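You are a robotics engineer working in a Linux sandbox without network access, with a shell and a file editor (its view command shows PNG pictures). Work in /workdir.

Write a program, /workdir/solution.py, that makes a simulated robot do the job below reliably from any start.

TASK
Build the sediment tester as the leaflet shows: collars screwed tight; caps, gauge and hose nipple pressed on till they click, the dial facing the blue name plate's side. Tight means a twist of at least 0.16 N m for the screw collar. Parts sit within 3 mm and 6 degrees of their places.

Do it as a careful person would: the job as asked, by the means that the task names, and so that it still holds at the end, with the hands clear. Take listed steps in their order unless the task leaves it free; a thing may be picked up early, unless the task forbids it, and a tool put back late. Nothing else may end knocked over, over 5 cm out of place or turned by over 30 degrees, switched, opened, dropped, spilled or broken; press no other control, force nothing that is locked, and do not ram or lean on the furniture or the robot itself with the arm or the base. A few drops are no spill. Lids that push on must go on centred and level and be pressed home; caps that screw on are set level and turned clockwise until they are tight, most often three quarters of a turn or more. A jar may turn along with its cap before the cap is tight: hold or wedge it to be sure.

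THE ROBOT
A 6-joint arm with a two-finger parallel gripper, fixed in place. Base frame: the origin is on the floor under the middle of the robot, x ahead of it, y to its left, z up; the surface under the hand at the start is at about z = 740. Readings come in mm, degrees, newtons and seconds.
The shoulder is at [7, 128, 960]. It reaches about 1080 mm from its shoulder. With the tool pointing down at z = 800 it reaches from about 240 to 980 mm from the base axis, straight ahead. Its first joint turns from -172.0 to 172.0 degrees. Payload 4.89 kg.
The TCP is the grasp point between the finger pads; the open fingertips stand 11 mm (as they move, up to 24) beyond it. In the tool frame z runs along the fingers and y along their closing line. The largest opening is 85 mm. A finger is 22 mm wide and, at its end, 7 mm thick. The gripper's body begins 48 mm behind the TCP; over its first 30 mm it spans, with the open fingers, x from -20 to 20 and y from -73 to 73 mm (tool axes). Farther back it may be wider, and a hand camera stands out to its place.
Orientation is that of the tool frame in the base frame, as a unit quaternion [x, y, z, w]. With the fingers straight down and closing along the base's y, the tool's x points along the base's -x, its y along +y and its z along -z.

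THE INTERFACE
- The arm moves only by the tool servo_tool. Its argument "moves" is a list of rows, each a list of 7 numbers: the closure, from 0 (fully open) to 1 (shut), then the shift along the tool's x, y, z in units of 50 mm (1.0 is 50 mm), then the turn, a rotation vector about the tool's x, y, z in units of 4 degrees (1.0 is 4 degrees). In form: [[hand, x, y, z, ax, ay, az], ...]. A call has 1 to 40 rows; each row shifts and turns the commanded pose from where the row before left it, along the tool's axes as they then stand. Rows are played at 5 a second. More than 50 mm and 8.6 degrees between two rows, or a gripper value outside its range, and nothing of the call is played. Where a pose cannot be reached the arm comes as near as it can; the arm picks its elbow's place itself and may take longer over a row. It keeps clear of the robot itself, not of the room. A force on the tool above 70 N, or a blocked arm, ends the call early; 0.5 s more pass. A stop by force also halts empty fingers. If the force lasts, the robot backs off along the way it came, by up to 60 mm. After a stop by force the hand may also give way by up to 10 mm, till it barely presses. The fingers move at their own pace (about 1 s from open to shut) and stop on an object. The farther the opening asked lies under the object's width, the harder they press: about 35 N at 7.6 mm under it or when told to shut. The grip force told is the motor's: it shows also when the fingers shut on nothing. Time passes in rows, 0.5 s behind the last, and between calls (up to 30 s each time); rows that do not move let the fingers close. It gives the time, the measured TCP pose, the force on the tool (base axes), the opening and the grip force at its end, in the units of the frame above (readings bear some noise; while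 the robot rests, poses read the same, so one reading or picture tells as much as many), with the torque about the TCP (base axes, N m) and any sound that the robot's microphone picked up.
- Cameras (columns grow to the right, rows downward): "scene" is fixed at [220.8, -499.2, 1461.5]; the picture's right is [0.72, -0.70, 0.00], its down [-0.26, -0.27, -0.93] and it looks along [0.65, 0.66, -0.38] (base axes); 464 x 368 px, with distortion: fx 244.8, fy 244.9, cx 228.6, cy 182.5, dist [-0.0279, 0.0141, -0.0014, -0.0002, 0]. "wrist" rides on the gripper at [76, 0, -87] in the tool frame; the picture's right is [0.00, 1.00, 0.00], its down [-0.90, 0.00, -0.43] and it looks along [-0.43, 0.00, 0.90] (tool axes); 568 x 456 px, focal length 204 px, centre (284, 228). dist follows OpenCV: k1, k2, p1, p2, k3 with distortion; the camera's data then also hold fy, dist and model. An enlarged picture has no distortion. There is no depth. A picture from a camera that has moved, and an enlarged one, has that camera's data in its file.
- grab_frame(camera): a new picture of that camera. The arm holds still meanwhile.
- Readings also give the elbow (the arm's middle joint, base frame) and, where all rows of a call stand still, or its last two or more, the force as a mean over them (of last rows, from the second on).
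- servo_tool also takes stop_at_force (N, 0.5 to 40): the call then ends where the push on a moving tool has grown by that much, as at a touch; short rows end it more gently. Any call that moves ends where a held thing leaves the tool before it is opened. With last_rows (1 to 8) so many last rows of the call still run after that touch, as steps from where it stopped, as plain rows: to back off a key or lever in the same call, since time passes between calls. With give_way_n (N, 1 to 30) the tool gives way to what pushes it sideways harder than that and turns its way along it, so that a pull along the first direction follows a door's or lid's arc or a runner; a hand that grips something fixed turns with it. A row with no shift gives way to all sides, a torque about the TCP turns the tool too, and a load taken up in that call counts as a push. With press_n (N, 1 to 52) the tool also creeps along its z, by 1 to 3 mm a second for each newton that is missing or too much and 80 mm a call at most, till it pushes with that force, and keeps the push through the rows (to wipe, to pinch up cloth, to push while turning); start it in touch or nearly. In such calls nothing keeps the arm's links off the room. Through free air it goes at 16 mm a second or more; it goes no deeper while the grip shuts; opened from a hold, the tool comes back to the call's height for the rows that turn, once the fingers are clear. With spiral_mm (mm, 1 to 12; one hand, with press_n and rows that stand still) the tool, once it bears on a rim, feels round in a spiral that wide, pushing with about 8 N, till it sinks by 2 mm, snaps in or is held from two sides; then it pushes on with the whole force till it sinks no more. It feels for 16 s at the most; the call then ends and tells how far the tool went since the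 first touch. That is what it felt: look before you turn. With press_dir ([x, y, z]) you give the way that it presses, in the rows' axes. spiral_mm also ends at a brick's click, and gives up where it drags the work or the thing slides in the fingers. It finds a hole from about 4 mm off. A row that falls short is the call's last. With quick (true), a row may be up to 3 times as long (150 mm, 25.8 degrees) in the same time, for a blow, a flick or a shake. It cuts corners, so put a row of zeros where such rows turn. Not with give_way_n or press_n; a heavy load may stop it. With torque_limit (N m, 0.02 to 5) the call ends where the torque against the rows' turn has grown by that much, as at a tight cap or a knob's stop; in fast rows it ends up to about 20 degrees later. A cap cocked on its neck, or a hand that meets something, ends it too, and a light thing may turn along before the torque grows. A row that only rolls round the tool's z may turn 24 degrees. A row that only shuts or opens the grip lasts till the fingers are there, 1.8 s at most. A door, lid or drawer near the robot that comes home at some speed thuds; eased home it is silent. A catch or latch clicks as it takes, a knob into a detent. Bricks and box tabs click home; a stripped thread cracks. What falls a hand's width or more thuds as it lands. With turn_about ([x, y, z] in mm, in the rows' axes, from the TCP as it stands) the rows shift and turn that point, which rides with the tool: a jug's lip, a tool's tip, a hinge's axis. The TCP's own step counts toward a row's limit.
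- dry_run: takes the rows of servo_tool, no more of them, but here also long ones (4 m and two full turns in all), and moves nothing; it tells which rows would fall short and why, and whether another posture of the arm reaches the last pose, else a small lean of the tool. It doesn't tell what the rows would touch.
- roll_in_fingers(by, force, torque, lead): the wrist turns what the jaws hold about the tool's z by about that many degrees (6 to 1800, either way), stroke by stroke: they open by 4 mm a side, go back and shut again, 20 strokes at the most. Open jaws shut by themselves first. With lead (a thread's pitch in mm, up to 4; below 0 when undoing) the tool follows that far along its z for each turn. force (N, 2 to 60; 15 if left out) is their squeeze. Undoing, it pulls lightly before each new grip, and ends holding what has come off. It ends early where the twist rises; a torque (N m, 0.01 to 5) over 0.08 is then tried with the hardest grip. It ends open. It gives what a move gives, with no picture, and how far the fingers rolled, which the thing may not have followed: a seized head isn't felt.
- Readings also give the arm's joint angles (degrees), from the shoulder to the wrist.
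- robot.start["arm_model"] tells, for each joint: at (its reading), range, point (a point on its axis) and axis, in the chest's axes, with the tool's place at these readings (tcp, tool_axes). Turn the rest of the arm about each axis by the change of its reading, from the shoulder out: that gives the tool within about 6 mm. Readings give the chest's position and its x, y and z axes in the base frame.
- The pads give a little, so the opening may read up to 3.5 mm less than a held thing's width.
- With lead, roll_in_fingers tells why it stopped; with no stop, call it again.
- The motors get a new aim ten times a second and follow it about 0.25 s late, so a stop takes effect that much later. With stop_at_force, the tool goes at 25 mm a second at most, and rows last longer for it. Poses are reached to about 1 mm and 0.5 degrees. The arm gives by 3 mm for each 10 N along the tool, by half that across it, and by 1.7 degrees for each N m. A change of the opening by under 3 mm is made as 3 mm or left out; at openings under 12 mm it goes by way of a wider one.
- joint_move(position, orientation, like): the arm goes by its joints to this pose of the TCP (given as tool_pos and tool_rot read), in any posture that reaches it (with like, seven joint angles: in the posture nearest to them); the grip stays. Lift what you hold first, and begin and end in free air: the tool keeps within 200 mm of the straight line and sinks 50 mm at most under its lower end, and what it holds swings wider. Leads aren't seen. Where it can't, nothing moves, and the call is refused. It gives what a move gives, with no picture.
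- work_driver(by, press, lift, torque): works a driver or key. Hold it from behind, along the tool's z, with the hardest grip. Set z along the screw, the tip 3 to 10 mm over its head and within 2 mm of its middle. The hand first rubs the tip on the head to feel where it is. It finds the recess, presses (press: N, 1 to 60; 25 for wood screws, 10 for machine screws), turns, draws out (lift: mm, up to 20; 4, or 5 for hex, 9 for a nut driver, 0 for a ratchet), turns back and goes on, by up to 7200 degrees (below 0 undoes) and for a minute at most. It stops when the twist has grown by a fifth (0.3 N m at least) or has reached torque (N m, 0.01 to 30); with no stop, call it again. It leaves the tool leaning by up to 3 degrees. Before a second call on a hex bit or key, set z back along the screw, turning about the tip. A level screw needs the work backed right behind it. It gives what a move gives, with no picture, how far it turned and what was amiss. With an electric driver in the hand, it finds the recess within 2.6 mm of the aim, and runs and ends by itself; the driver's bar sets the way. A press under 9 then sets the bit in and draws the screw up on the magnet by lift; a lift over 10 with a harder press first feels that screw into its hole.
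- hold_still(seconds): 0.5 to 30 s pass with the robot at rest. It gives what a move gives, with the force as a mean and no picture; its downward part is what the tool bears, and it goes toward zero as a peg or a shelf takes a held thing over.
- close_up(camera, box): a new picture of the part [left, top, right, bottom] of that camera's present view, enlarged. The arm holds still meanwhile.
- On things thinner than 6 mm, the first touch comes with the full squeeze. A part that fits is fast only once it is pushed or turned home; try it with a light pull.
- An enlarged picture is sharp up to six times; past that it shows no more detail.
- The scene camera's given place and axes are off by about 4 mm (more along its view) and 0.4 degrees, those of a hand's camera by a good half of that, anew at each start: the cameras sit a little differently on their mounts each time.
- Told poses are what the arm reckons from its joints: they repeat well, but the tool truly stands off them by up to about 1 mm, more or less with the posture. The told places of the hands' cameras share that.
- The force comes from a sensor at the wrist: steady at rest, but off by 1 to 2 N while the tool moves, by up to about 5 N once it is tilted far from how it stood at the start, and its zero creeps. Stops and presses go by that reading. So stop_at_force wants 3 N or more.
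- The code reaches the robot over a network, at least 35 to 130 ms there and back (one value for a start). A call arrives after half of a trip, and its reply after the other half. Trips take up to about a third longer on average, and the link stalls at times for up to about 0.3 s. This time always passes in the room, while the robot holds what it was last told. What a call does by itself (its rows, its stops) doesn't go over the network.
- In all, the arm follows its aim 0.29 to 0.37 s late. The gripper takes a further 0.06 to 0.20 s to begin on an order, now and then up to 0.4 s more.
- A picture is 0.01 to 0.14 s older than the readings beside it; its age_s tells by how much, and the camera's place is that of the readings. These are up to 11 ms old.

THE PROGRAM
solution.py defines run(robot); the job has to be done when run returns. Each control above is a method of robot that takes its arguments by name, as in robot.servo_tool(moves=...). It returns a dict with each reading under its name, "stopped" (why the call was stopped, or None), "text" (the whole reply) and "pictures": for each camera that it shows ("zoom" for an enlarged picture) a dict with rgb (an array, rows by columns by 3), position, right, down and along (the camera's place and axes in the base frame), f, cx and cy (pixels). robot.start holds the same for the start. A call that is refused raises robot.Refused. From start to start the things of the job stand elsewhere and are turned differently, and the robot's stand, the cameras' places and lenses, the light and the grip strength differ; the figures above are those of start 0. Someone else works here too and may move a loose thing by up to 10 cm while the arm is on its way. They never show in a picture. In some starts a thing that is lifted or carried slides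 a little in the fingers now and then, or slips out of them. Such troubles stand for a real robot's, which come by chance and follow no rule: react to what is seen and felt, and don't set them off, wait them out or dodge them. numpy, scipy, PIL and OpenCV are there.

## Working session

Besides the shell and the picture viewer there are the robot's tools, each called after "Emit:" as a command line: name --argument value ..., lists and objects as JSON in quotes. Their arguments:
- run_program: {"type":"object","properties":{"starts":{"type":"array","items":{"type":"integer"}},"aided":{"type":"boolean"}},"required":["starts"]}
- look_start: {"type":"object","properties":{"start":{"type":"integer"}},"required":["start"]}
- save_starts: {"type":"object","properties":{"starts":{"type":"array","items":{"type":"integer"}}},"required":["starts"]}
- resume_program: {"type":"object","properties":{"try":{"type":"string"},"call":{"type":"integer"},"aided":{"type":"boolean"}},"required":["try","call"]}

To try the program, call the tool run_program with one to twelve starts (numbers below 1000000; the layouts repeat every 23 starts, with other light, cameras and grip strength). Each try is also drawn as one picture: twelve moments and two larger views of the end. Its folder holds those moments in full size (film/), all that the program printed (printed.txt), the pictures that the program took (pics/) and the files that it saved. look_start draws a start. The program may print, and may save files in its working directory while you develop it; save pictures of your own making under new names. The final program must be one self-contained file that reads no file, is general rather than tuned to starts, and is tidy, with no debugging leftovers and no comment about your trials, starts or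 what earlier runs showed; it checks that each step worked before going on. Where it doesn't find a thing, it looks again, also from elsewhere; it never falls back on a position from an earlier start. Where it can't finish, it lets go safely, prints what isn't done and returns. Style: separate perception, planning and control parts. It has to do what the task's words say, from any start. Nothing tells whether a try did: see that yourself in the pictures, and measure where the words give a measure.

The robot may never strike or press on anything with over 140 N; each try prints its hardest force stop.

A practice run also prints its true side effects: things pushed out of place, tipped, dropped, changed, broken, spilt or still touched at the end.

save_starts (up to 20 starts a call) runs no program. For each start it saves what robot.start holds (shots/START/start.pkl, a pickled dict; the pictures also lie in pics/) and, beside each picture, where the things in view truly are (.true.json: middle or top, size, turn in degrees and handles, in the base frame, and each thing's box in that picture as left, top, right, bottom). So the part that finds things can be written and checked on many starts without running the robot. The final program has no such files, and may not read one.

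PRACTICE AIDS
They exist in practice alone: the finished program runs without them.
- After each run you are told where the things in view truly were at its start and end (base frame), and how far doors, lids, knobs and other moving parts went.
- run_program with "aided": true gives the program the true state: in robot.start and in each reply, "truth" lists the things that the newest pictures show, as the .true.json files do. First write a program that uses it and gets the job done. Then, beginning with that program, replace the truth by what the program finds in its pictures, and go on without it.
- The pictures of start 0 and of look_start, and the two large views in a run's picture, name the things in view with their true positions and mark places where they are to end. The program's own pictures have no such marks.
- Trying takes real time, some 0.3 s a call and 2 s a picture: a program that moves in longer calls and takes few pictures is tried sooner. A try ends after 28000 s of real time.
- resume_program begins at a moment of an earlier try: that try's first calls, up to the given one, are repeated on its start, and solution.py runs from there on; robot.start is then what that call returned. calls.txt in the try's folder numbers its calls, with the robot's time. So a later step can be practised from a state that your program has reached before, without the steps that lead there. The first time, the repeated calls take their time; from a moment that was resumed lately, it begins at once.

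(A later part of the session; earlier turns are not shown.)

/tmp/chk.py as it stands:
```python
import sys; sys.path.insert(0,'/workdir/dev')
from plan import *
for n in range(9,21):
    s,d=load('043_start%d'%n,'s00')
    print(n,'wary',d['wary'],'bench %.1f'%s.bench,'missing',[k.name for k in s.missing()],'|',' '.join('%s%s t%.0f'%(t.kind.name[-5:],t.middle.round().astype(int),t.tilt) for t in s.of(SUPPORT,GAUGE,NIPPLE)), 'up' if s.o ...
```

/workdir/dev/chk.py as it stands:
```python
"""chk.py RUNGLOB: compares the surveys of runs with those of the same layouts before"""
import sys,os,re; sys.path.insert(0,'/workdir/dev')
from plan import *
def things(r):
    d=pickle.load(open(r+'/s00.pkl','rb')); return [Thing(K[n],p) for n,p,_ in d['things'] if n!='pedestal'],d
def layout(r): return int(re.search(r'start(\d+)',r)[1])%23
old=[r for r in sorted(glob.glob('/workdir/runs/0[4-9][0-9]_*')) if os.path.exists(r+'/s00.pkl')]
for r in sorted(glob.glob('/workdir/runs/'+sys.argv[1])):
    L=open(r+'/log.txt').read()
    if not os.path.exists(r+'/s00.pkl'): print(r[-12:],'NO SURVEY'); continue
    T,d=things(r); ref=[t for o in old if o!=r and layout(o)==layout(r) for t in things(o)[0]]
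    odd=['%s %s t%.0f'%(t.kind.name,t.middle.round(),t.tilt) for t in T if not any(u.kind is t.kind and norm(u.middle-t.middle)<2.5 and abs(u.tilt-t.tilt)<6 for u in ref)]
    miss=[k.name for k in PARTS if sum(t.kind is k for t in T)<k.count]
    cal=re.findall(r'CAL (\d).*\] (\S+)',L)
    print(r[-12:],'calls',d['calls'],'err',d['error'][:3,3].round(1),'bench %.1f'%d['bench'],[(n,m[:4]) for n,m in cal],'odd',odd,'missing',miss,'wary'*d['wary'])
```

Emit:
run_program --starts '[128,132,138,140,141,142,143,144,145,146,147,148]'

```text
start 128: the program ran to its end; ended at 146 s after 72 calls; force stops 0; side effects: none; picture: runs/050_start128/film.png
truly, at the start (base frame, mm): tester manifold middle [657.0, 374.0, 780.0], turned -50.0 degrees; pad support middle [391.0, 790.0, 752.0], turned -66.0 degrees; cotton pad middle [330.0, 605.0, 771.0], turned -45.0 degrees; filter funnel middle [956.0, 220.0, 797.0], turned -57.0 degrees; pad support middle [480.0, 659.0, 758.0], turned -45.0 degrees; cotton pad middle [378.0, 557.0, 771.0], turned -45.0 degrees; filter funnel middle [1003.0, 149.0, 797.0], turned -57.0 degrees; pad support middle [528.0, 610.0, 758.0], turned -45.0 degrees; cotton pad middle [426.0, 509.0, 771.0], turned -45.0 degrees; filter funnel middle [1049.0, 78.0, 797.0], turned -57.0 degrees; screw collar middle [896.0, 181.0, 774.0], turned -57.0 degrees; dust cap middle [381.0, 656.0, 766.0], turned -45.0 degrees; screw collar middle [942.0, 110.0, 774.0], turned -57.0 degrees; dust cap middle [429.0, 608.0, 766.0], turned -45.0 degrees; screw collar middle [989.0, 39.0, 774.0], turned -57.0 degrees; dust cap middle [477.0, 560.0, 766.0], turned -45.0 degrees
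truly, at the end (base frame, mm): tester manifold middle [657.0, 374.0, 780.0], turned -50.0 degrees; pad support middle [391.0, 790.0, 752.0], turned -66.0 degrees; cotton pad middle [330.0, 605.0, 771.0], turned -45.0 degrees; filter funnel middle [956.0, 220.0, 797.0], turned -57.0 degrees; pad support middle [480.0, 659.0, 758.0], turned -45.0 degrees; cotton pad middle [378.0, 557.0, 771.0], turned -45.0 degrees; filter funnel middle [1003.0, 149.0, 797.0], turned -57.0 degrees; pad support middle [528.0, 610.0, 758.0], turned -45.0 degrees; cotton pad middle [426.0, 509.0, 771.0], turned -45.0 degrees; filter funnel middle [1049.0, 78.0, 797.0], turned -57.0 degrees; screw collar middle [896.0, 181.0, 774.0], turned -57.0 degrees; dust cap middle [381.0, 656.0, 766.0], turned -45.0 degrees; screw collar middle [942.0, 110.0, 774.0], turned -57.0 degrees; dust cap middle [429.0, 608.0, 766.0], turned -45.0 degrees; screw collar middle [989.0, 39.0, 774.0], turned -57.0 degrees; dust cap middle [477.0, 560.0, 766.0], turned -45.0 degrees
#72 'stop for development'
#72 views 49 real 432 cpu 80

start 132: the program ran to its end; ended at 161 s after 78 calls; force stops 0; side effects: none; picture: runs/050_start132/film.png
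truly, at the start (base frame, mm): tester manifold middle [715.0, 296.0, 780.0], turned -62.0 degrees; pad support middle [450.0, 624.0, 752.0], turned -172.0 degrees; cotton pad middle [339.0, 457.0, 771.0], turned -45.0 degrees; filter funnel middle [914.0, 85.0, 797.0], turned -46.0 degrees; pad support middle [489.0, 511.0, 758.0], turned -45.0 degrees; cotton pad middle [387.0, 409.0, 771.0], turned -45.0 degrees; filter funnel middle [972.0, 24.0, 797.0], turned -46.0 degrees; pad support middle [537.0, 462.0, 758.0], turned -45.0 degrees; cotton pad middle [436.0, 361.0, 771.0], turned -45.0 degrees; filter funnel middle [1031.0, -38.0, 797.0], turned -46.0 degrees; screw collar middle [861.0, 36.0, 774.0], turned -46.0 degrees; dust cap middle [390.0, 508.0, 766.0], turned -45.0 degrees; screw collar middle [920.0, -26.0, 774.0], turned -46.0 degrees; dust cap middle [438.0, 460.0, 766.0], turned -45.0 degrees; screw collar middle [979.0, -87.0, 774.0], turned -46.0 degrees; dust cap middle [486.0, 412.0, 766.0], turned -45.0 degrees
truly, at the end (base frame, mm): tester manifold middle [715.0, 296.0, 780.0], turned -62.0 degrees; pad support middle [450.0, 624.0, 752.0], turned -172.0 degrees; cotton pad middle [339.0, 457.0, 771.0], turned -45.0 degrees; filter funnel middle [914.0, 85.0, 797.0], turned -46.0 degrees; pad support middle [489.0, 511.0, 758.0], turned -45.0 degrees; cotton pad middle [387.0, 409.0, 771.0], turned -45.0 degrees; filter funnel middle [972.0, 24.0, 797.0], turned -46.0 degrees; pad support middle [537.0, 462.0, 758.0], turned -45.0 degrees; cotton pad middle [436.0, 361.0, 771.0], turned -45.0 degrees; filter funnel middle [1031.0, -38.0, 797.0], turned -46.0 degrees; screw collar middle [861.0, 36.0, 774.0], turned -46.0 degrees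; dust cap middle [390.0, 508.0, 766.0], turned -45.0 degrees; screw collar middle [920.0, -26.0, 774.0], turned -46.0 degrees; dust cap middle [438.0, 460.0, 766.0], turned -45.0 degrees; screw collar middle [979.0, -87.0, 774.0], turned -46.0 degrees; dust cap middle [486.0, 412.0, 766.0], turned -45.0 degrees
#78 'stop for development'
#78 views 54 real 484 cpu 89

start 138: the program ran to its end; ended at 154 s after 74 calls; force stops 0; side effects: none; picture: runs/050_start138/film.png
truly, at the start (base frame, mm): tester manifold middle [603.0, 293.0, 780.0], turned 59.0 degrees; pad support middle [361.0, 628.0, 752.0], turned 85.0 degrees; cotton pad middle [342.0, 446.0, 771.0], turned -43.0 degrees; filter funnel middle [869.0, 109.0, 797.0], turned -44.0 degrees; pad support middle [489.0, 505.0, 758.0], turned -43.0 degrees; cotton pad middle [391.0, 400.0, 771.0], turned -43.0 degrees; filter funnel middle [930.0, 49.0, 797.0], turned -44.0 degrees; pad support middle [584.0, 492.0, 752.0], turned 77.0 degrees; cotton pad middle [441.0, 353.0, 771.0], turned -43.0 degrees; filter funnel middle [991.0, -10.0, 797.0], turned -44.0 degrees; screw collar middle [819.0, 57.0, 774.0], turned -44.0 degrees; dust cap middle [391.0, 499.0, 766.0], turned -43.0 degrees; screw collar middle [880.0, -2.0, 774.0], turned -44.0 degrees; dust cap middle [440.0, 452.0, 766.0], turned -43.0 degrees; screw collar middle [941.0, -62.0, 774.0], turned -44.0 degrees; dust cap middle [490.0, 406.0, 766.0], turned -43.0 degrees
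truly, at the end (base frame, mm): tester manifold middle [603.0, 293.0, 780.0], turned 59.0 degrees; pad support middle [361.0, 628.0, 752.0], turned 85.0 degrees; cotton pad middle [342.0, 446.0, 771.0], turned -43.0 degrees; filter funnel middle [869.0, 109.0, 797.0], turned -44.0 degrees; pad support middle [489.0, 505.0, 758.0], turned -43.0 degrees; cotton pad middle [391.0, 400.0, 771.0], turned -43.0 degrees; filter funnel middle [930.0, 49.0, 797.0], turned -44.0 degrees; pad support middle [584.0, 492.0, 752.0], turned 77.0 degrees; cotton pad middle [441.0, 353.0, 771.0], turned -43.0 degrees; filter funnel middle [991.0, -10.0, 797.0], turned -44.0 degrees; screw collar middle [819.0, 57.0, 774.0], turned -44.0 degrees; dust cap middle [391.0, 499.0, 766.0], turned -43.0 degrees; screw collar middle [880.0, -2.0, 774.0], turned -44.0 degrees; dust cap middle [440.0, 452.0, 766.0], turned -43.0 degrees; screw collar middle [941.0, -62.0, 774.0], turned -44.0 degrees; dust cap middle [490.0, 406.0, 766.0], turned -43.0 degrees
#74 'stop for development'
#74 views 50 real 464 cpu 82

start 140: the program ran to its end; ended at 173 s after 80 calls; force stops 0; side effects: none; picture: runs/050_start140/film.png
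truly, at the start (base frame, mm): tester manifold middle [559.0, 346.0, 780.0], turned 57.0 degrees; pad support middle [353.0, 721.0, 752.0], turned 79.0 degrees; cotton pad middle [259.0, 533.0, 771.0], turned -49.0 degrees; filter funnel middle [818.0, 182.0, 797.0], turned -45.0 degrees; pad support middle [412.0, 575.0, 758.0], turned -49.0 degrees; cotton pad middle [303.0, 481.0, 771.0], turned -49.0 degrees; filter funnel middle [878.0, 122.0, 797.0], turned -45.0 degrees; pad support middle [509.0, 555.0, 752.0], turned 73.0 degrees; cotton pad middle [347.0, 430.0, 771.0], turned -49.0 degrees; filter funnel middle [938.0, 62.0, 797.0], turned -45.0 degrees; screw collar middle [767.0, 131.0, 774.0], turned -45.0 degrees; dust cap middle [314.0, 580.0, 766.0], turned -49.0 degrees; screw collar middle [827.0, 71.0, 774.0], turned -45.0 degrees; dust cap middle [358.0, 528.0, 766.0], turned -49.0 degrees; screw collar middle [887.0, 11.0, 774.0], turned -45.0 degrees; dust cap middle [402.0, 477.0, 766.0], turned -49.0 degrees
truly, at the end (base frame, mm): tester manifold middle [559.0, 346.0, 780.0], turned 57.0 degrees; filter funnel middle [818.0, 182.0, 797.0], turned -45.0 degrees; filter funnel middle [878.0, 122.0, 797.0], turned -45.0 degrees; filter funnel middle [938.0, 62.0, 797.0], turned -45.0 degrees; screw collar middle [767.0, 131.0, 774.0], turned -45.0 degrees; screw collar middle [827.0, 71.0, 774.0], turned -45.0 degrees; screw collar middle [887.0, 11.0, 774.0], turned -45.0 degrees; dust cap middle [402.0, 477.0, 766.0], turned -49.0 degrees; vacuum gauge middle [671.0, 15.0, 749.0], turned 28.0 degrees; hose nipple middle [626.0, 45.0, 749.0], turned 97.0 degrees; funnel board middle [827.0, 71.0, 750.0], turned -45.0 degrees; cool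 pack middle [655.0, 87.0, 460.0], turned -45.0 degrees; temperature logger middle [574.0, 112.0, 463.0], turned -45.0 degrees; cool box lid middle [817.0, -46.0, 463.0], turned -45.0 degrees
#80 'stop for development'
#80 views 53 real 445 cpu 81

start 141: the program ran to its end; ended at 122 s after 69 calls; force stops 0; side effects: none; picture: runs/050_start141/film.png
truly, at the start (base frame, mm): tester manifold middle [732.0, 296.0, 780.0], turned -109.0 degrees; pad support middle [421.0, 741.0, 752.0], turned -179.0 degrees; filter funnel middle [924.0, 217.0, 797.0], turned -45.0 degrees; pad support middle [527.0, 615.0, 758.0], turned -45.0 degrees; filter funnel middle [984.0, 157.0, 797.0], turned -45.0 degrees; pad support middle [575.0, 567.0, 758.0], turned -45.0 degrees; filter funnel middle [1044.0, 97.0, 797.0], turned -45.0 degrees; screw collar middle [873.0, 166.0, 774.0], turned -45.0 degrees; dust cap middle [428.0, 612.0, 766.0], turned -45.0 degrees; screw collar middle [933.0, 106.0, 774.0], turned -45.0 degrees; dust cap middle [476.0, 564.0, 766.0], turned -45.0 degrees; screw collar middle [993.0, 46.0, 774.0], turned -45.0 degrees; dust cap middle [524.0, 516.0, 766.0], turned -45.0 degrees; vacuum gauge middle [725.0, 68.0, 749.0], turned -104.0 degrees; hose nipple middle [874.0, -38.0, 749.0], turned -99.0 degrees
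truly, at the end (base frame, mm): tester manifold middle [732.0, 296.0, 780.0], turned -109.0 degrees; filter funnel middle [924.0, 217.0, 797.0], turned -45.0 degrees; pad support middle [527.0, 615.0, 758.0], turned -45.0 degrees; filter funnel middle [984.0, 157.0, 797.0], turned -45.0 degrees; pad support middle [575.0, 567.0, 758.0], turned -45.0 degrees; filter funnel middle [1044.0, 97.0, 797.0], turned -45.0 degrees; screw collar middle [873.0, 166.0, 774.0], turned -45.0 degrees; dust cap middle [428.0, 612.0, 766.0], turned -45.0 degrees; screw collar middle [933.0, 106.0, 774.0], turned -45.0 degrees; dust cap middle [476.0, 564.0, 766.0], turned -45.0 degrees; screw collar middle [993.0, 46.0, 774.0], turned -45.0 degrees; dust cap middle [524.0, 516.0, 766.0], turned -45.0 degrees; vacuum gauge middle [725.0, 68.0, 749.0], turned -104.0 degrees; hose nipple middle [874.0, -38.0, 749.0], turned -99.0 degrees; funnel board middle [933.0, 106.0, 750.0], turned -45.0 degrees
#69 'stop for development'
#69 views 48 real 375 cpu 59

start 142: the program ran to its end; ended at 130 s after 69 calls; force stops 0; side effects: none; picture: runs/050_start142/film.png
truly, at the start (base frame, mm): tester manifold middle [685.0, 211.0, 780.0], turned 0.0 degrees; pad support middle [509.0, 581.0, 752.0], turned 70.0 degrees; cotton pad middle [350.0, 382.0, 771.0], turned -33.0 degrees; filter funnel middle [955.0, 17.0, 797.0], turned -55.0 degrees; pad support middle [486.0, 465.0, 758.0], turned -33.0 degrees; cotton pad middle [407.0, 345.0, 771.0], turned -33.0 degrees; filter funnel middle [1004.0, -52.0, 797.0], turned -55.0 degrees; pad support middle [568.0, 479.0, 752.0], turned 113.0 degrees; cotton pad middle [464.0, 308.0, 771.0], turned -33.0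 degrees; filter funnel middle [1054.0, -121.0, 797.0], turned -55.0 degrees; screw collar middle [896.0, -24.0, 774.0], turned -55.0 degrees; dust cap middle [389.0, 442.0, 766.0], turned -33.0 degrees; screw collar middle [946.0, -94.0, 774.0], turned -55.0 degrees; dust cap middle [446.0, 405.0, 766.0], turned -33.0 degrees; screw collar middle [995.0, -163.0, 774.0], turned -55.0 degrees; dust cap middle [504.0, 368.0, 766.0], turned -33.0 degrees
truly, at the end (base frame, mm): tester manifold middle [685.0, 211.0, 780.0], turned 0.0 degrees; pad support middle [509.0, 581.0, 752.0], turned 70.0 degrees; cotton pad middle [350.0, 382.0, 771.0], turned -33.0 degrees; filter funnel middle [955.0, 17.0, 797.0], turned -55.0 degrees; pad support middle [486.0, 465.0, 758.0], turned -33.0 degrees; cotton pad middle [407.0, 345.0, 771.0], turned -33.0 degrees; filter funnel middle [1004.0, -52.0, 797.0], turned -55.0 degrees; pad support middle [568.0, 479.0, 752.0], turned 113.0 degrees; cotton pad middle [464.0, 308.0, 771.0], turned -33.0 degrees; filter funnel middle [1054.0, -121.0, 797.0], turned -55.0 degrees; screw collar middle [896.0, -24.0, 774.0], turned -55.0 degrees; dust cap middle [389.0, 442.0, 766.0], turned -33.0 degrees; screw collar middle [946.0, -94.0, 774.0], turned -55.0 degrees; dust cap middle [446.0, 405.0, 766.0], turned -33.0 degrees; screw collar middle [995.0, -163.0, 774.0], turned -55.0 degrees; dust cap middle [504.0, 368.0, 766.0], turned -33.0 degrees
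#69 'stop for development'
#69 views 46 real 358 cpu 53

start 143: the program ran to its end; ended at 147 s after 76 calls; force stops 0; side effects: none; picture: runs/050_start143/film.png
truly, at the start (base frame, mm): tester manifold middle [698.0, 360.0, 780.0], turned -130.0 degrees; pad support middle [359.0, 762.0, 752.0], turned 103.0 degrees; cotton pad middle [339.0, 598.0, 771.0], turned -45.0 degrees; filter funnel middle [884.0, 264.0, 797.0], turned -44.0 degrees; pad support middle [489.0, 652.0, 758.0], turned -45.0 degrees; cotton pad middle [387.0, 550.0, 771.0], turned -45.0 degrees; filter funnel middle [945.0, 204.0, 797.0], turned -44.0 degrees; pad support middle [590.0, 633.0, 752.0], turned -63.0 degrees; cotton pad middle [436.0, 502.0, 771.0], turned -45.0 degrees; filter funnel middle [1006.0, 145.0, 797.0], turned -44.0 degrees; screw collar middle [834.0, 212.0, 774.0], turned -44.0 degrees; dust cap middle [390.0, 649.0, 766.0], turned -45.0 degrees; screw collar middle [895.0, 153.0, 774.0], turned -44.0 degrees; dust cap middle [438.0, 601.0, 766.0], turned -45.0 degrees; screw collar middle [956.0, 94.0, 774.0], turned -44.0 degrees; dust cap middle [486.0, 553.0, 766.0], turned -45.0 degrees
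truly, at the end (base frame, mm): tester manifold middle [698.0, 360.0, 780.0], turned -130.0 degrees; filter funnel middle [884.0, 264.0, 797.0], turned -44.0 degrees; pad support middle [489.0, 652.0, 758.0], turned -45.0 degrees; filter funnel middle [945.0, 204.0, 797.0], turned -44.0 degrees; filter funnel middle [1006.0, 145.0, 797.0], turned -44.0 degrees; screw collar middle [834.0, 212.0, 774.0], turned -44.0 degrees; screw collar middle [895.0, 153.0, 774.0], turned -44.0 degrees; dust cap middle [438.0, 601.0, 766.0], turned -45.0 degrees; screw collar middle [956.0, 94.0, 774.0], turned -44.0 degrees; dust cap middle [486.0, 553.0, 766.0], turned -45.0 degrees; vacuum gauge middle [841.0, 1.0, 749.0], turned -142.0 degrees; hose nipple middle [743.0, 126.0, 749.0], turned 178.0 degrees; funnel board middle [895.0, 153.0, 750.0], turned -44.0 degrees; cool box lid middle [887.0, 25.0, 463.0], turned -45.0 degrees
#76 'stop for development'
#76 views 52 real 438 cpu 78

start 144: the program ran to its end; ended at 137 s after 69 calls; force stops 0; side effects: none; picture: runs/050_start144/film.png
truly, at the start (base frame, mm): tester manifold middle [656.0, 372.0, 780.0], turned 31.0 degrees; pad support middle [538.0, 696.0, 752.0], turned 15.0 degrees; cotton pad middle [359.0, 572.0, 771.0], turned -52.0 degrees; filter funnel middle [997.0, 182.0, 797.0], turned -66.0 degrees; pad support middle [515.0, 606.0, 758.0], turned -52.0 degrees; cotton pad middle [400.0, 518.0, 771.0], turned -52.0 degrees; filter funnel middle [1032.0, 104.0, 797.0], turned -66.0 degrees; pad support middle [593.0, 503.0, 752.0], turned 56.0 degrees; cotton pad middle [442.0, 465.0, 771.0], turned -52.0 degrees; filter funnel middle [1067.0, 27.0, 797.0], turned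 -66.0 degrees; screw collar middle [931.0, 152.0, 774.0], turned -66.0 degrees; dust cap middle [416.0, 616.0, 766.0], turned -52.0 degrees; screw collar middle [967.0, 75.0, 774.0], turned -66.0 degrees; dust cap middle [458.0, 562.0, 766.0], turned -52.0 degrees; screw collar middle [1002.0, -3.0, 774.0], turned -66.0 degrees; dust cap middle [499.0, 508.0, 766.0], turned -52.0 degrees
truly, at the end (base frame, mm): tester manifold middle [656.0, 372.0, 780.0], turned 31.0 degrees; pad support middle [538.0, 696.0, 752.0], turned 15.0 degrees; cotton pad middle [359.0, 572.0, 771.0], turned -52.0 degrees; filter funnel middle [997.0, 182.0, 797.0], turned -66.0 degrees; pad support middle [515.0, 606.0, 758.0], turned -52.0 degrees; cotton pad middle [400.0, 518.0, 771.0], turned -52.0 degrees; filter funnel middle [1032.0, 104.0, 797.0], turned -66.0 degrees; pad support middle [593.0, 503.0, 752.0], turned 56.0 degrees; cotton pad middle [442.0, 465.0, 771.0], turned -52.0 degrees; screw collar middle [931.0, 152.0, 774.0], turned -66.0 degrees; dust cap middle [416.0, 616.0, 766.0], turned -52.0 degrees; screw collar middle [967.0, 75.0, 774.0], turned -66.0 degrees; dust cap middle [458.0, 562.0, 766.0], turned -52.0 degrees; screw collar middle [1002.0, -3.0, 774.0], turned -66.0 degrees; dust cap middle [499.0, 508.0, 766.0], turned -52.0 degrees; vacuum gauge middle [790.0, 120.0, 749.0], turned 131.0 degrees
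#69 'stop for development'
#69 views 47 real 427 cpu 77

start 145: the program ran to its end; ended at 134 s after 69 calls; force stops 0; side effects: none; picture: runs/050_start145/film.png
truly, at the start (base frame, mm): tester manifold middle [710.0, 360.0, 780.0], turned -36.0 degrees; pad support middle [445.0, 727.0, 752.0], turned -5.0 degrees; cotton pad middle [323.0, 506.0, 771.0], turned -39.0 degrees; filter funnel middle [936.0, 121.0, 797.0], turned -65.0 degrees; pad support middle [466.0, 576.0, 758.0], turned -39.0 degrees; cotton pad middle [376.0, 464.0, 771.0], turned -39.0 degrees; filter funnel middle [972.0, 44.0, 797.0], turned -65.0 degrees; pad support middle [519.0, 534.0, 758.0], turned -39.0 degrees; cotton pad middle [429.0, 421.0, 771.0], turned -39.0 degrees; filter funnel middle [1008.0, -33.0, 797.0], turned -65.0 degrees; screw collar middle [871.0, 91.0, 774.0], turned -65.0 degrees; dust cap middle [368.0, 563.0, 766.0], turned -39.0 degrees; screw collar middle [907.0, 14.0, 774.0], turned -65.0 degrees; dust cap middle [421.0, 520.0, 766.0], turned -39.0 degrees; screw collar middle [943.0, -63.0, 774.0], turned -65.0 degrees; dust cap middle [474.0, 478.0, 766.0], turned -39.0 degrees
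truly, at the end (base frame, mm): tester manifold middle [710.0, 360.0, 780.0], turned -36.0 degrees; pad support middle [445.0, 727.0, 752.0], turned -5.0 degrees; cotton pad middle [323.0, 506.0, 771.0], turned -39.0 degrees; filter funnel middle [936.0, 121.0, 797.0], turned -65.0 degrees; pad support middle [466.0, 576.0, 758.0], turned -39.0 degrees; cotton pad middle [376.0, 464.0, 771.0], turned -39.0 degrees; filter funnel middle [972.0, 44.0, 797.0], turned -65.0 degrees; pad support middle [519.0, 534.0, 758.0], turned -39.0 degrees; cotton pad middle [429.0, 421.0, 771.0], turned -39.0 degrees; filter funnel middle [1008.0, -33.0, 797.0], turned -65.0 degrees; screw collar middle [871.0, 91.0, 774.0], turned -65.0 degrees; dust cap middle [368.0, 563.0, 766.0], turned -39.0 degrees; screw collar middle [907.0, 14.0, 774.0], turned -65.0 degrees; dust cap middle [421.0, 520.0, 766.0], turned -39.0 degrees; screw collar middle [943.0, -63.0, 774.0], turned -65.0 degrees; dust cap middle [474.0, 478.0, 766.0], turned -39.0 degrees
#69 'stop for development'
#69 views 47 real 416 cpu 71

start 146: the program ran to its end; ended at 135 s after 69 calls; force stops 0; side effects: none; picture: runs/050_start146/film.png
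truly, at the start (base frame, mm): tester manifold middle [688.0, 338.0, 780.0], turned 103.0 degrees; pad support middle [513.0, 726.0, 752.0], turned 169.0 degrees; cotton pad middle [336.0, 579.0, 771.0], turned -53.0 degrees; filter funnel middle [915.0, 218.0, 797.0], turned -42.0 degrees; pad support middle [493.0, 610.0, 758.0], turned -53.0 degrees; cotton pad middle [377.0, 524.0, 771.0], turned -53.0 degrees; filter funnel middle [979.0, 162.0, 797.0], turned -42.0 degrees; pad support middle [533.0, 555.0, 758.0], turned -53.0 degrees; cotton pad middle [417.0, 469.0, 771.0], turned -53.0 degrees; filter funnel middle [1043.0, 106.0, 797.0], turned -42.0 degrees; screw collar middle [868.0, 164.0, 774.0], turned -42.0 degrees; dust cap middle [394.0, 622.0, 766.0], turned -53.0 degrees; screw collar middle [931.0, 108.0, 774.0], turned -42.0 degrees; dust cap middle [435.0, 567.0, 766.0], turned -53.0 degrees; screw collar middle [995.0, 52.0, 774.0], turned -42.0 degrees; dust cap middle [475.0, 512.0, 766.0], turned -53.0 degrees
truly, at the end (base frame, mm): tester manifold middle [688.0, 338.0, 780.0], turned 103.0 degrees; pad support middle [513.0, 726.0, 752.0], turned 169.0 degrees; cotton pad middle [336.0, 579.0, 771.0], turned -53.0 degrees; filter funnel middle [915.0, 218.0, 797.0], turned -42.0 degrees; pad support middle [493.0, 610.0, 758.0], turned -53.0 degrees; cotton pad middle [377.0, 524.0, 771.0], turned -53.0 degrees; filter funnel middle [979.0, 162.0, 797.0], turned -42.0 degrees; pad support middle [533.0, 555.0, 758.0], turned -53.0 degrees; cotton pad middle [417.0, 469.0, 771.0], turned -53.0 degrees; filter funnel middle [1043.0, 106.0, 797.0], turned -42.0 degrees; screw collar middle [868.0, 164.0, 774.0], turned -42.0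 degrees; dust cap middle [394.0, 622.0, 766.0], turned -53.0 degrees; screw collar middle [931.0, 108.0, 774.0], turned -42.0 degrees; dust cap middle [435.0, 567.0, 766.0], turned -53.0 degrees; screw collar middle [995.0, 52.0, 774.0], turned -42.0 degrees; dust cap middle [475.0, 512.0, 766.0], turned -53.0 degrees
#69 'stop for development'
#69 views 47 real 414 cpu 72

start 147: the program ran to its end; ended at 136 s after 70 calls; force stops 0; side effects: none; picture: runs/050_start147/film.png
truly, at the start (base frame, mm): tester manifold middle [711.0, 318.0, 780.0], turned 31.0 degrees; pad support middle [421.0, 660.0, 752.0], turned 109.0 degrees; cotton pad middle [402.0, 450.0, 771.0], turned -40.0 degrees; filter funnel middle [952.0, 176.0, 797.0], turned -49.0 degrees; pad support middle [578.0, 563.0, 752.0], turned 149.0 degrees; cotton pad middle [454.0, 406.0, 771.0], turned -40.0 degrees; filter funnel middle [1007.0, 112.0, 797.0], turned -49.0 degrees; pad support middle [599.0, 471.0, 758.0], turned -40.0 degrees; cotton pad middle [506.0, 362.0, 771.0], turned -40.0 degrees; filter funnel middle [1063.0, 48.0, 797.0], turned -49.0 degrees; screw collar middle [897.0, 129.0, 774.0], turned -49.0 degrees; dust cap middle [449.0, 505.0, 766.0], turned -40.0 degrees; screw collar middle [953.0, 65.0, 774.0], turned -49.0 degrees; dust cap middle [500.0, 461.0, 766.0], turned -40.0 degrees; screw collar middle [1008.0, 1.0, 774.0], turned -49.0 degrees; dust cap middle [552.0, 416.0, 766.0], turned -40.0 degrees
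truly, at the end (base frame, mm): tester manifold middle [711.0, 318.0, 780.0], turned 31.0 degrees; pad support middle [421.0, 660.0, 752.0], turned 109.0 degrees; cotton pad middle [402.0, 450.0, 771.0], turned -40.0 degrees; filter funnel middle [952.0, 176.0, 797.0], turned -49.0 degrees; pad support middle [578.0, 563.0, 752.0], turned 149.0 degrees; cotton pad middle [454.0, 406.0, 771.0], turned -40.0 degrees; filter funnel middle [1007.0, 112.0, 797.0], turned -49.0 degrees; pad support middle [599.0, 471.0, 758.0], turned -40.0 degrees; cotton pad middle [506.0, 362.0, 771.0], turned -40.0 degrees; filter funnel middle [1063.0, 48.0, 797.0], turned -49.0 degrees; screw collar middle [897.0, 129.0, 774.0], turned -49.0 degrees; dust cap middle [449.0, 505.0, 766.0], turned -40.0 degrees; screw collar middle [953.0, 65.0, 774.0], turned -49.0 degrees; dust cap middle [500.0, 461.0, 766.0], turned -40.0 degrees; screw collar middle [1008.0, 1.0, 774.0], turned -49.0 degrees; dust cap middle [552.0, 416.0, 766.0], turned -40.0 degrees
#70 'stop for development'
#70 views 48 real 429 cpu 76

start 148: the program ran to its end; ended at 147 s after 71 calls; force stops 0; side effects: none; picture: runs/050_start148/film.png
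truly, at the start (base frame, mm): tester manifold middle [667.0, 380.0, 780.0], turned 139.0 degrees; pad support middle [401.0, 706.0, 752.0], turned -164.0 degrees; cotton pad middle [263.0, 561.0, 771.0], turned -45.0 degrees; filter funnel middle [827.0, 197.0, 797.0], turned -40.0 degrees; pad support middle [413.0, 616.0, 758.0], turned -45.0 degrees; cotton pad middle [311.0, 513.0, 771.0], turned -45.0 degrees; filter funnel middle [892.0, 142.0, 797.0], turned -40.0 degrees; pad support middle [461.0, 568.0, 758.0], turned -45.0 degrees; cotton pad middle [360.0, 465.0, 771.0], turned -45.0 degrees; filter funnel middle [956.0, 87.0, 797.0], turned -40.0 degrees; screw collar middle [780.0, 142.0, 774.0], turned -40.0 degrees; dust cap middle [314.0, 612.0, 766.0], turned -45.0 degrees; screw collar middle [845.0, 87.0, 774.0], turned -40.0 degrees; dust cap middle [362.0, 564.0, 766.0], turned -45.0 degrees; screw collar middle [910.0, 32.0, 774.0], turned -40.0 degrees; dust cap middle [410.0, 517.0, 766.0], turned -45.0 degrees
truly, at the end (base frame, mm): tester manifold middle [667.0, 380.0, 780.0], turned 139.0 degrees; pad support middle [401.0, 706.0, 752.0], turned -164.0 degrees; cotton pad middle [263.0, 561.0, 771.0], turned -45.0 degrees; filter funnel middle [827.0, 197.0, 797.0], turned -40.0 degrees; pad support middle [413.0, 616.0, 758.0], turned -45.0 degrees; cotton pad middle [311.0, 513.0, 771.0], turned -45.0 degrees; filter funnel middle [892.0, 142.0, 797.0], turned -40.0 degrees; pad support middle [461.0, 568.0, 758.0], turned -45.0 degrees; cotton pad middle [360.0, 465.0, 771.0], turned -45.0 degrees; filter funnel middle [956.0, 87.0, 797.0], turned -40.0 degrees; screw collar middle [780.0, 142.0, 774.0], turned -40.0 degrees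; dust cap middle [314.0, 612.0, 766.0], turned -45.0 degrees; screw collar middle [845.0, 87.0, 774.0], turned -40.0 degrees; dust cap middle [362.0, 564.0, 766.0], turned -45.0 degrees; screw collar middle [910.0, 32.0, 774.0], turned -40.0 degrees; dust cap middle [410.0, 517.0, 766.0], turned -45.0 degrees
#71 'stop for development'
#71 views 49 real 442 cpu 82
```

```bash
cd /workdir; python3 dev/chk.py '050_*' | cut -c1-330; grep -h "^FIX" runs/050_start128/log.txt; for r in runs/050_*; do grep -h "^FIX" $r/log.txt | awk '{printf "%s%s:%s ", $2,substr($3,1,1),$NF}'; echo; done
```

```text
050_start128 calls 72 err [ 0.8 -1.3 10. ] bench 740.4 [('7', '0.50')] odd ['pad board [427. 604. 751.] t0', 'pad support [530. 610. 758.] t0', 'pad support [393. 790. 753.] t0'] missing [] 
050_start132 calls 78 err [-0.4  0.1  6.6] bench 739.6 [('7', '0.59')] odd ['funnel board [914. -32. 750.] t0'] missing [] 
050_start138 calls 74 err [ 1.3 -2.9 -0.2] bench 739.6 [('7', '0.70')] odd [] missing [] 
050_start140 calls 80 err [ 3.1  0.9 -1.3] bench 740.5 [('7', '0.53')] odd ['funnel board [822.  66. 750.] t0'] missing [] 
050_start141 calls 69 err [-0.6 -0.3 -1.3] bench 739.9 [('7', '0.42')] odd [] missing [] 
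050_start142 calls 69 err [-0.7  0.8 -2. ] bench 740.5 [('6', '0.41')] odd [] missing [] 
050_start143 calls 76 err [ 0.6  0.6 -2.5] bench 740.2 [('7', '0.47')] odd ['filter funnel [887. 263. 798.] t0', 'hose nipple [744. 126. 749.] t90'] missing [] 
050_start144 calls 69 err [-0.8 -0.6 -2.7] bench 739.8 [('7', '0.45')] odd [] missing [] 
050_start145 calls 69 err [ 0.3 -2.2 -3. ] bench 740.7 [('7', '0.38')] odd [] missing [] 
050_start146 calls 69 err [-1.7  0.8  1.4] bench 740.7 [('7', '0.54')] odd [] missing [] 
050_start147 calls 70 err [ 1.6 -1.6  1.6] bench 740.0 [('7', '0.48')] odd ['pad board [496. 457. 750.] t0'] missing [] 
050_start148 calls 71 err [-0.6  0.4 -2.2] bench 740.2 [('7', '0.58')] odd [] missing [] 
FIX v1 pad board pad board [935.8 131.1 750. ] tilt 0 dir 33 0.52
FIX v1 funnel board funnel board [941.1 106.6 750. ] tilt 0 dir 123 0.69
FIX v1 manifold manifold [1000.6  167.5  784. ] tilt 0 dir 34 0.33
FIX v2 pad board pad board [932.  129.7 750. ] tilt 0 dir 33 0.51
FIX v2 funnel board funnel board [941.2 107.1 750. ] tilt 0 dir 123 0.72
FIX v2 manifold manifold [1018.4  125.6  784. ] tilt 0 dir -144 0.30
FIX v3 pad board None 0.00
FIX v3 manifold manifold [659.5 374.5 784. ] tilt 0 dir -50 0.61
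FIX v4 pad board pad board [429.5 603.5 750. ] tilt 0 dir 45 0.46
FIX v4 manifold manifold [659.2 374.5 784. ] tilt 0 dir -50 0.68
FIX v5 pad board pad board [431.  601.5 750. ] tilt 0 dir 45 0.69
FIX v6 pad board pad board [427.6 604.8 750. ] tilt 0 dir 45 0.59
FIX v17 manifold manifold [658.2 373.8 784.4] tilt 0 dir -50 0.68
FIX v27 pad board pad board [426.9 603.3 750.4] tilt 0 dir 45 0.59
FIX v40 funnel board funnel board [943.7 108.5 750.4] tilt 0 dir 123 0.71
v1p:0.52 v1f:0.69 v1m:0.33 v2p:0.51 v2f:0.72 v2m:0.30 v3p:0.00 v3m:0.61 v4p:0.46 v4m:0.68 v5p:0.69 v6p:0.59 v17m:0.68 v27p:0.59 v40f:0.71 
v1p:0.34 v1f:0.68 v1m:0.15 v2p:0.33 v2f:0.72 v2m:0.33 v3p:0.00 v3m:0.74 v4p:0.00 v4m:0.74 v5p:0.61 v6p:0.59 v17m:0.71 v29p:0.60 v45f:0.67 
v1p:0.35 v1f:0.61 v1m:0.00 v2p:0.32 v2f:0.56 v2m:0.24 v3p:0.32 v3m:0.65 v4p:0.62 v4m:0.78 v5p:0.57 v6p:0.52 v17m:0.78 v31p:0.54 v40f:0.57 
v1p:0.26 v1f:0.57 v1m:0.00 v2p:0.31 v2f:0.59 v2m:0.00 v3p:0.00 v3m:0.00 v4p:0.44 v4m:0.57 v5p:0.22 v5m:0.76 v6p:0.00 v7p:0.00 v8p:0.57 v9p:0.52 v21m:0.74 v34p:0.54 v44f:0.55 
v1p:0.46 v1f:0.66 v1m:0.00 v2p:0.40 v2f:0.71 v2m:0.33 v3p:0.27 v3m:0.77 v4p:0.00 v4m:0.78 v5p:0.66 v6p:0.61 v17m:0.77 v28p:0.64 v43f:0.67 
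v1p:0.42 v1f:0.65 v1m:0.34 v2p:0.30 v2f:0.63 v2m:0.28 v3p:0.00 v3m:0.72 v4p:0.00 v4m:0.75 v5p:0.62 v6p:0.61 v16m:0.77 v31p:0.61 v40f:0.68 
v1p:0.35 v1f:0.74 v1m:0.00 v2p:0.29 v2f:0.68 v2m:0.18 v3p:0.00 v3m:0.65 v4p:0.27 v4m:0.82 v5p:0.00 v5m:0.80 v6p:0.63 v7p:0.63 v19m:0.79 v31p:0.59 v46f:0.67 
v1p:0.36 v1f:0.74 v1m:0.33 v2p:0.36 v2f:0.74 v2m:0.26 v3p:0.26 v3m:0.63 v4p:0.76 v4m:0.77 v5p:0.66 v6p:0.54 v16m:0.76 v28p:0.57 v38f:0.74 
v1p:0.37 v1f:0.73 v1m:0.30 v2p:0.31 v2f:0.76 v2m:0.20 v3p:0.00 v3m:0.61 v4p:0.00 v4m:0.72 v5p:0.66 v6p:0.68 v16m:0.70 v25p:0.69 v39f:0.75 
v1p:0.39 v1f:0.61 v1m:0.27 v2p:0.32 v2f:0.66 v2m:0.31 v3p:0.00 v3m:0.72 v4p:0.00 v4m:0.68 v5p:0.71 v6p:0.61 v16m:0.73 v25p:0.53 v39f:0.72 
v1p:0.46 v1f:0.69 v1m:0.29 v2p:0.33 v2f:0.71 v2m:0.00 v3p:0.26 v3m:0.71 v4p:0.73 v4m:0.76 v5p:0.68 v6p:0.64 v17m:0.77 v31p:0.64 v40f:0.72 
v1p:0.39 v1f:0.72 v1m:0.23 v2p:0.39 v2f:0.78 v2m:0.48 v3p:0.00 v3m:0.63 v4p:0.00 v4m:0.72 v5p:0.74 v6p:0.73 v16m:0.70 v26p:0.71 v41f:0.76 
```

```bash
cd /workdir && ls && wc -l src/*.py && cat build.sh && ls runs | tail -20
```

```text
__pycache__
bench
build.sh
dev
log.txt
pics
runs
shots
solution.py
src
start0
   108 src/00_geometry.py
   391 src/10_models.py
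    35 src/15_hand.py
   253 src/20_fit.py
   513 src/30_search.py
   340 src/40_plan.py
   200 src/50_arm.py
   257 src/60_survey.py
   411 src/70_job.py
  2508 total
#!/bin/bash
cd /workdir; cat src/*.py "$@" > solution.py; python3 -m py_compile solution.py
049_start132
049_start133
049_start134
049_start135
049_start136
049_start137
049_start138
049_start139
050_start128
050_start132
050_start138
050_start140
050_start141
050_start142
050_start143
050_start144
050_start145
050_start146
050_start147
050_start148
```

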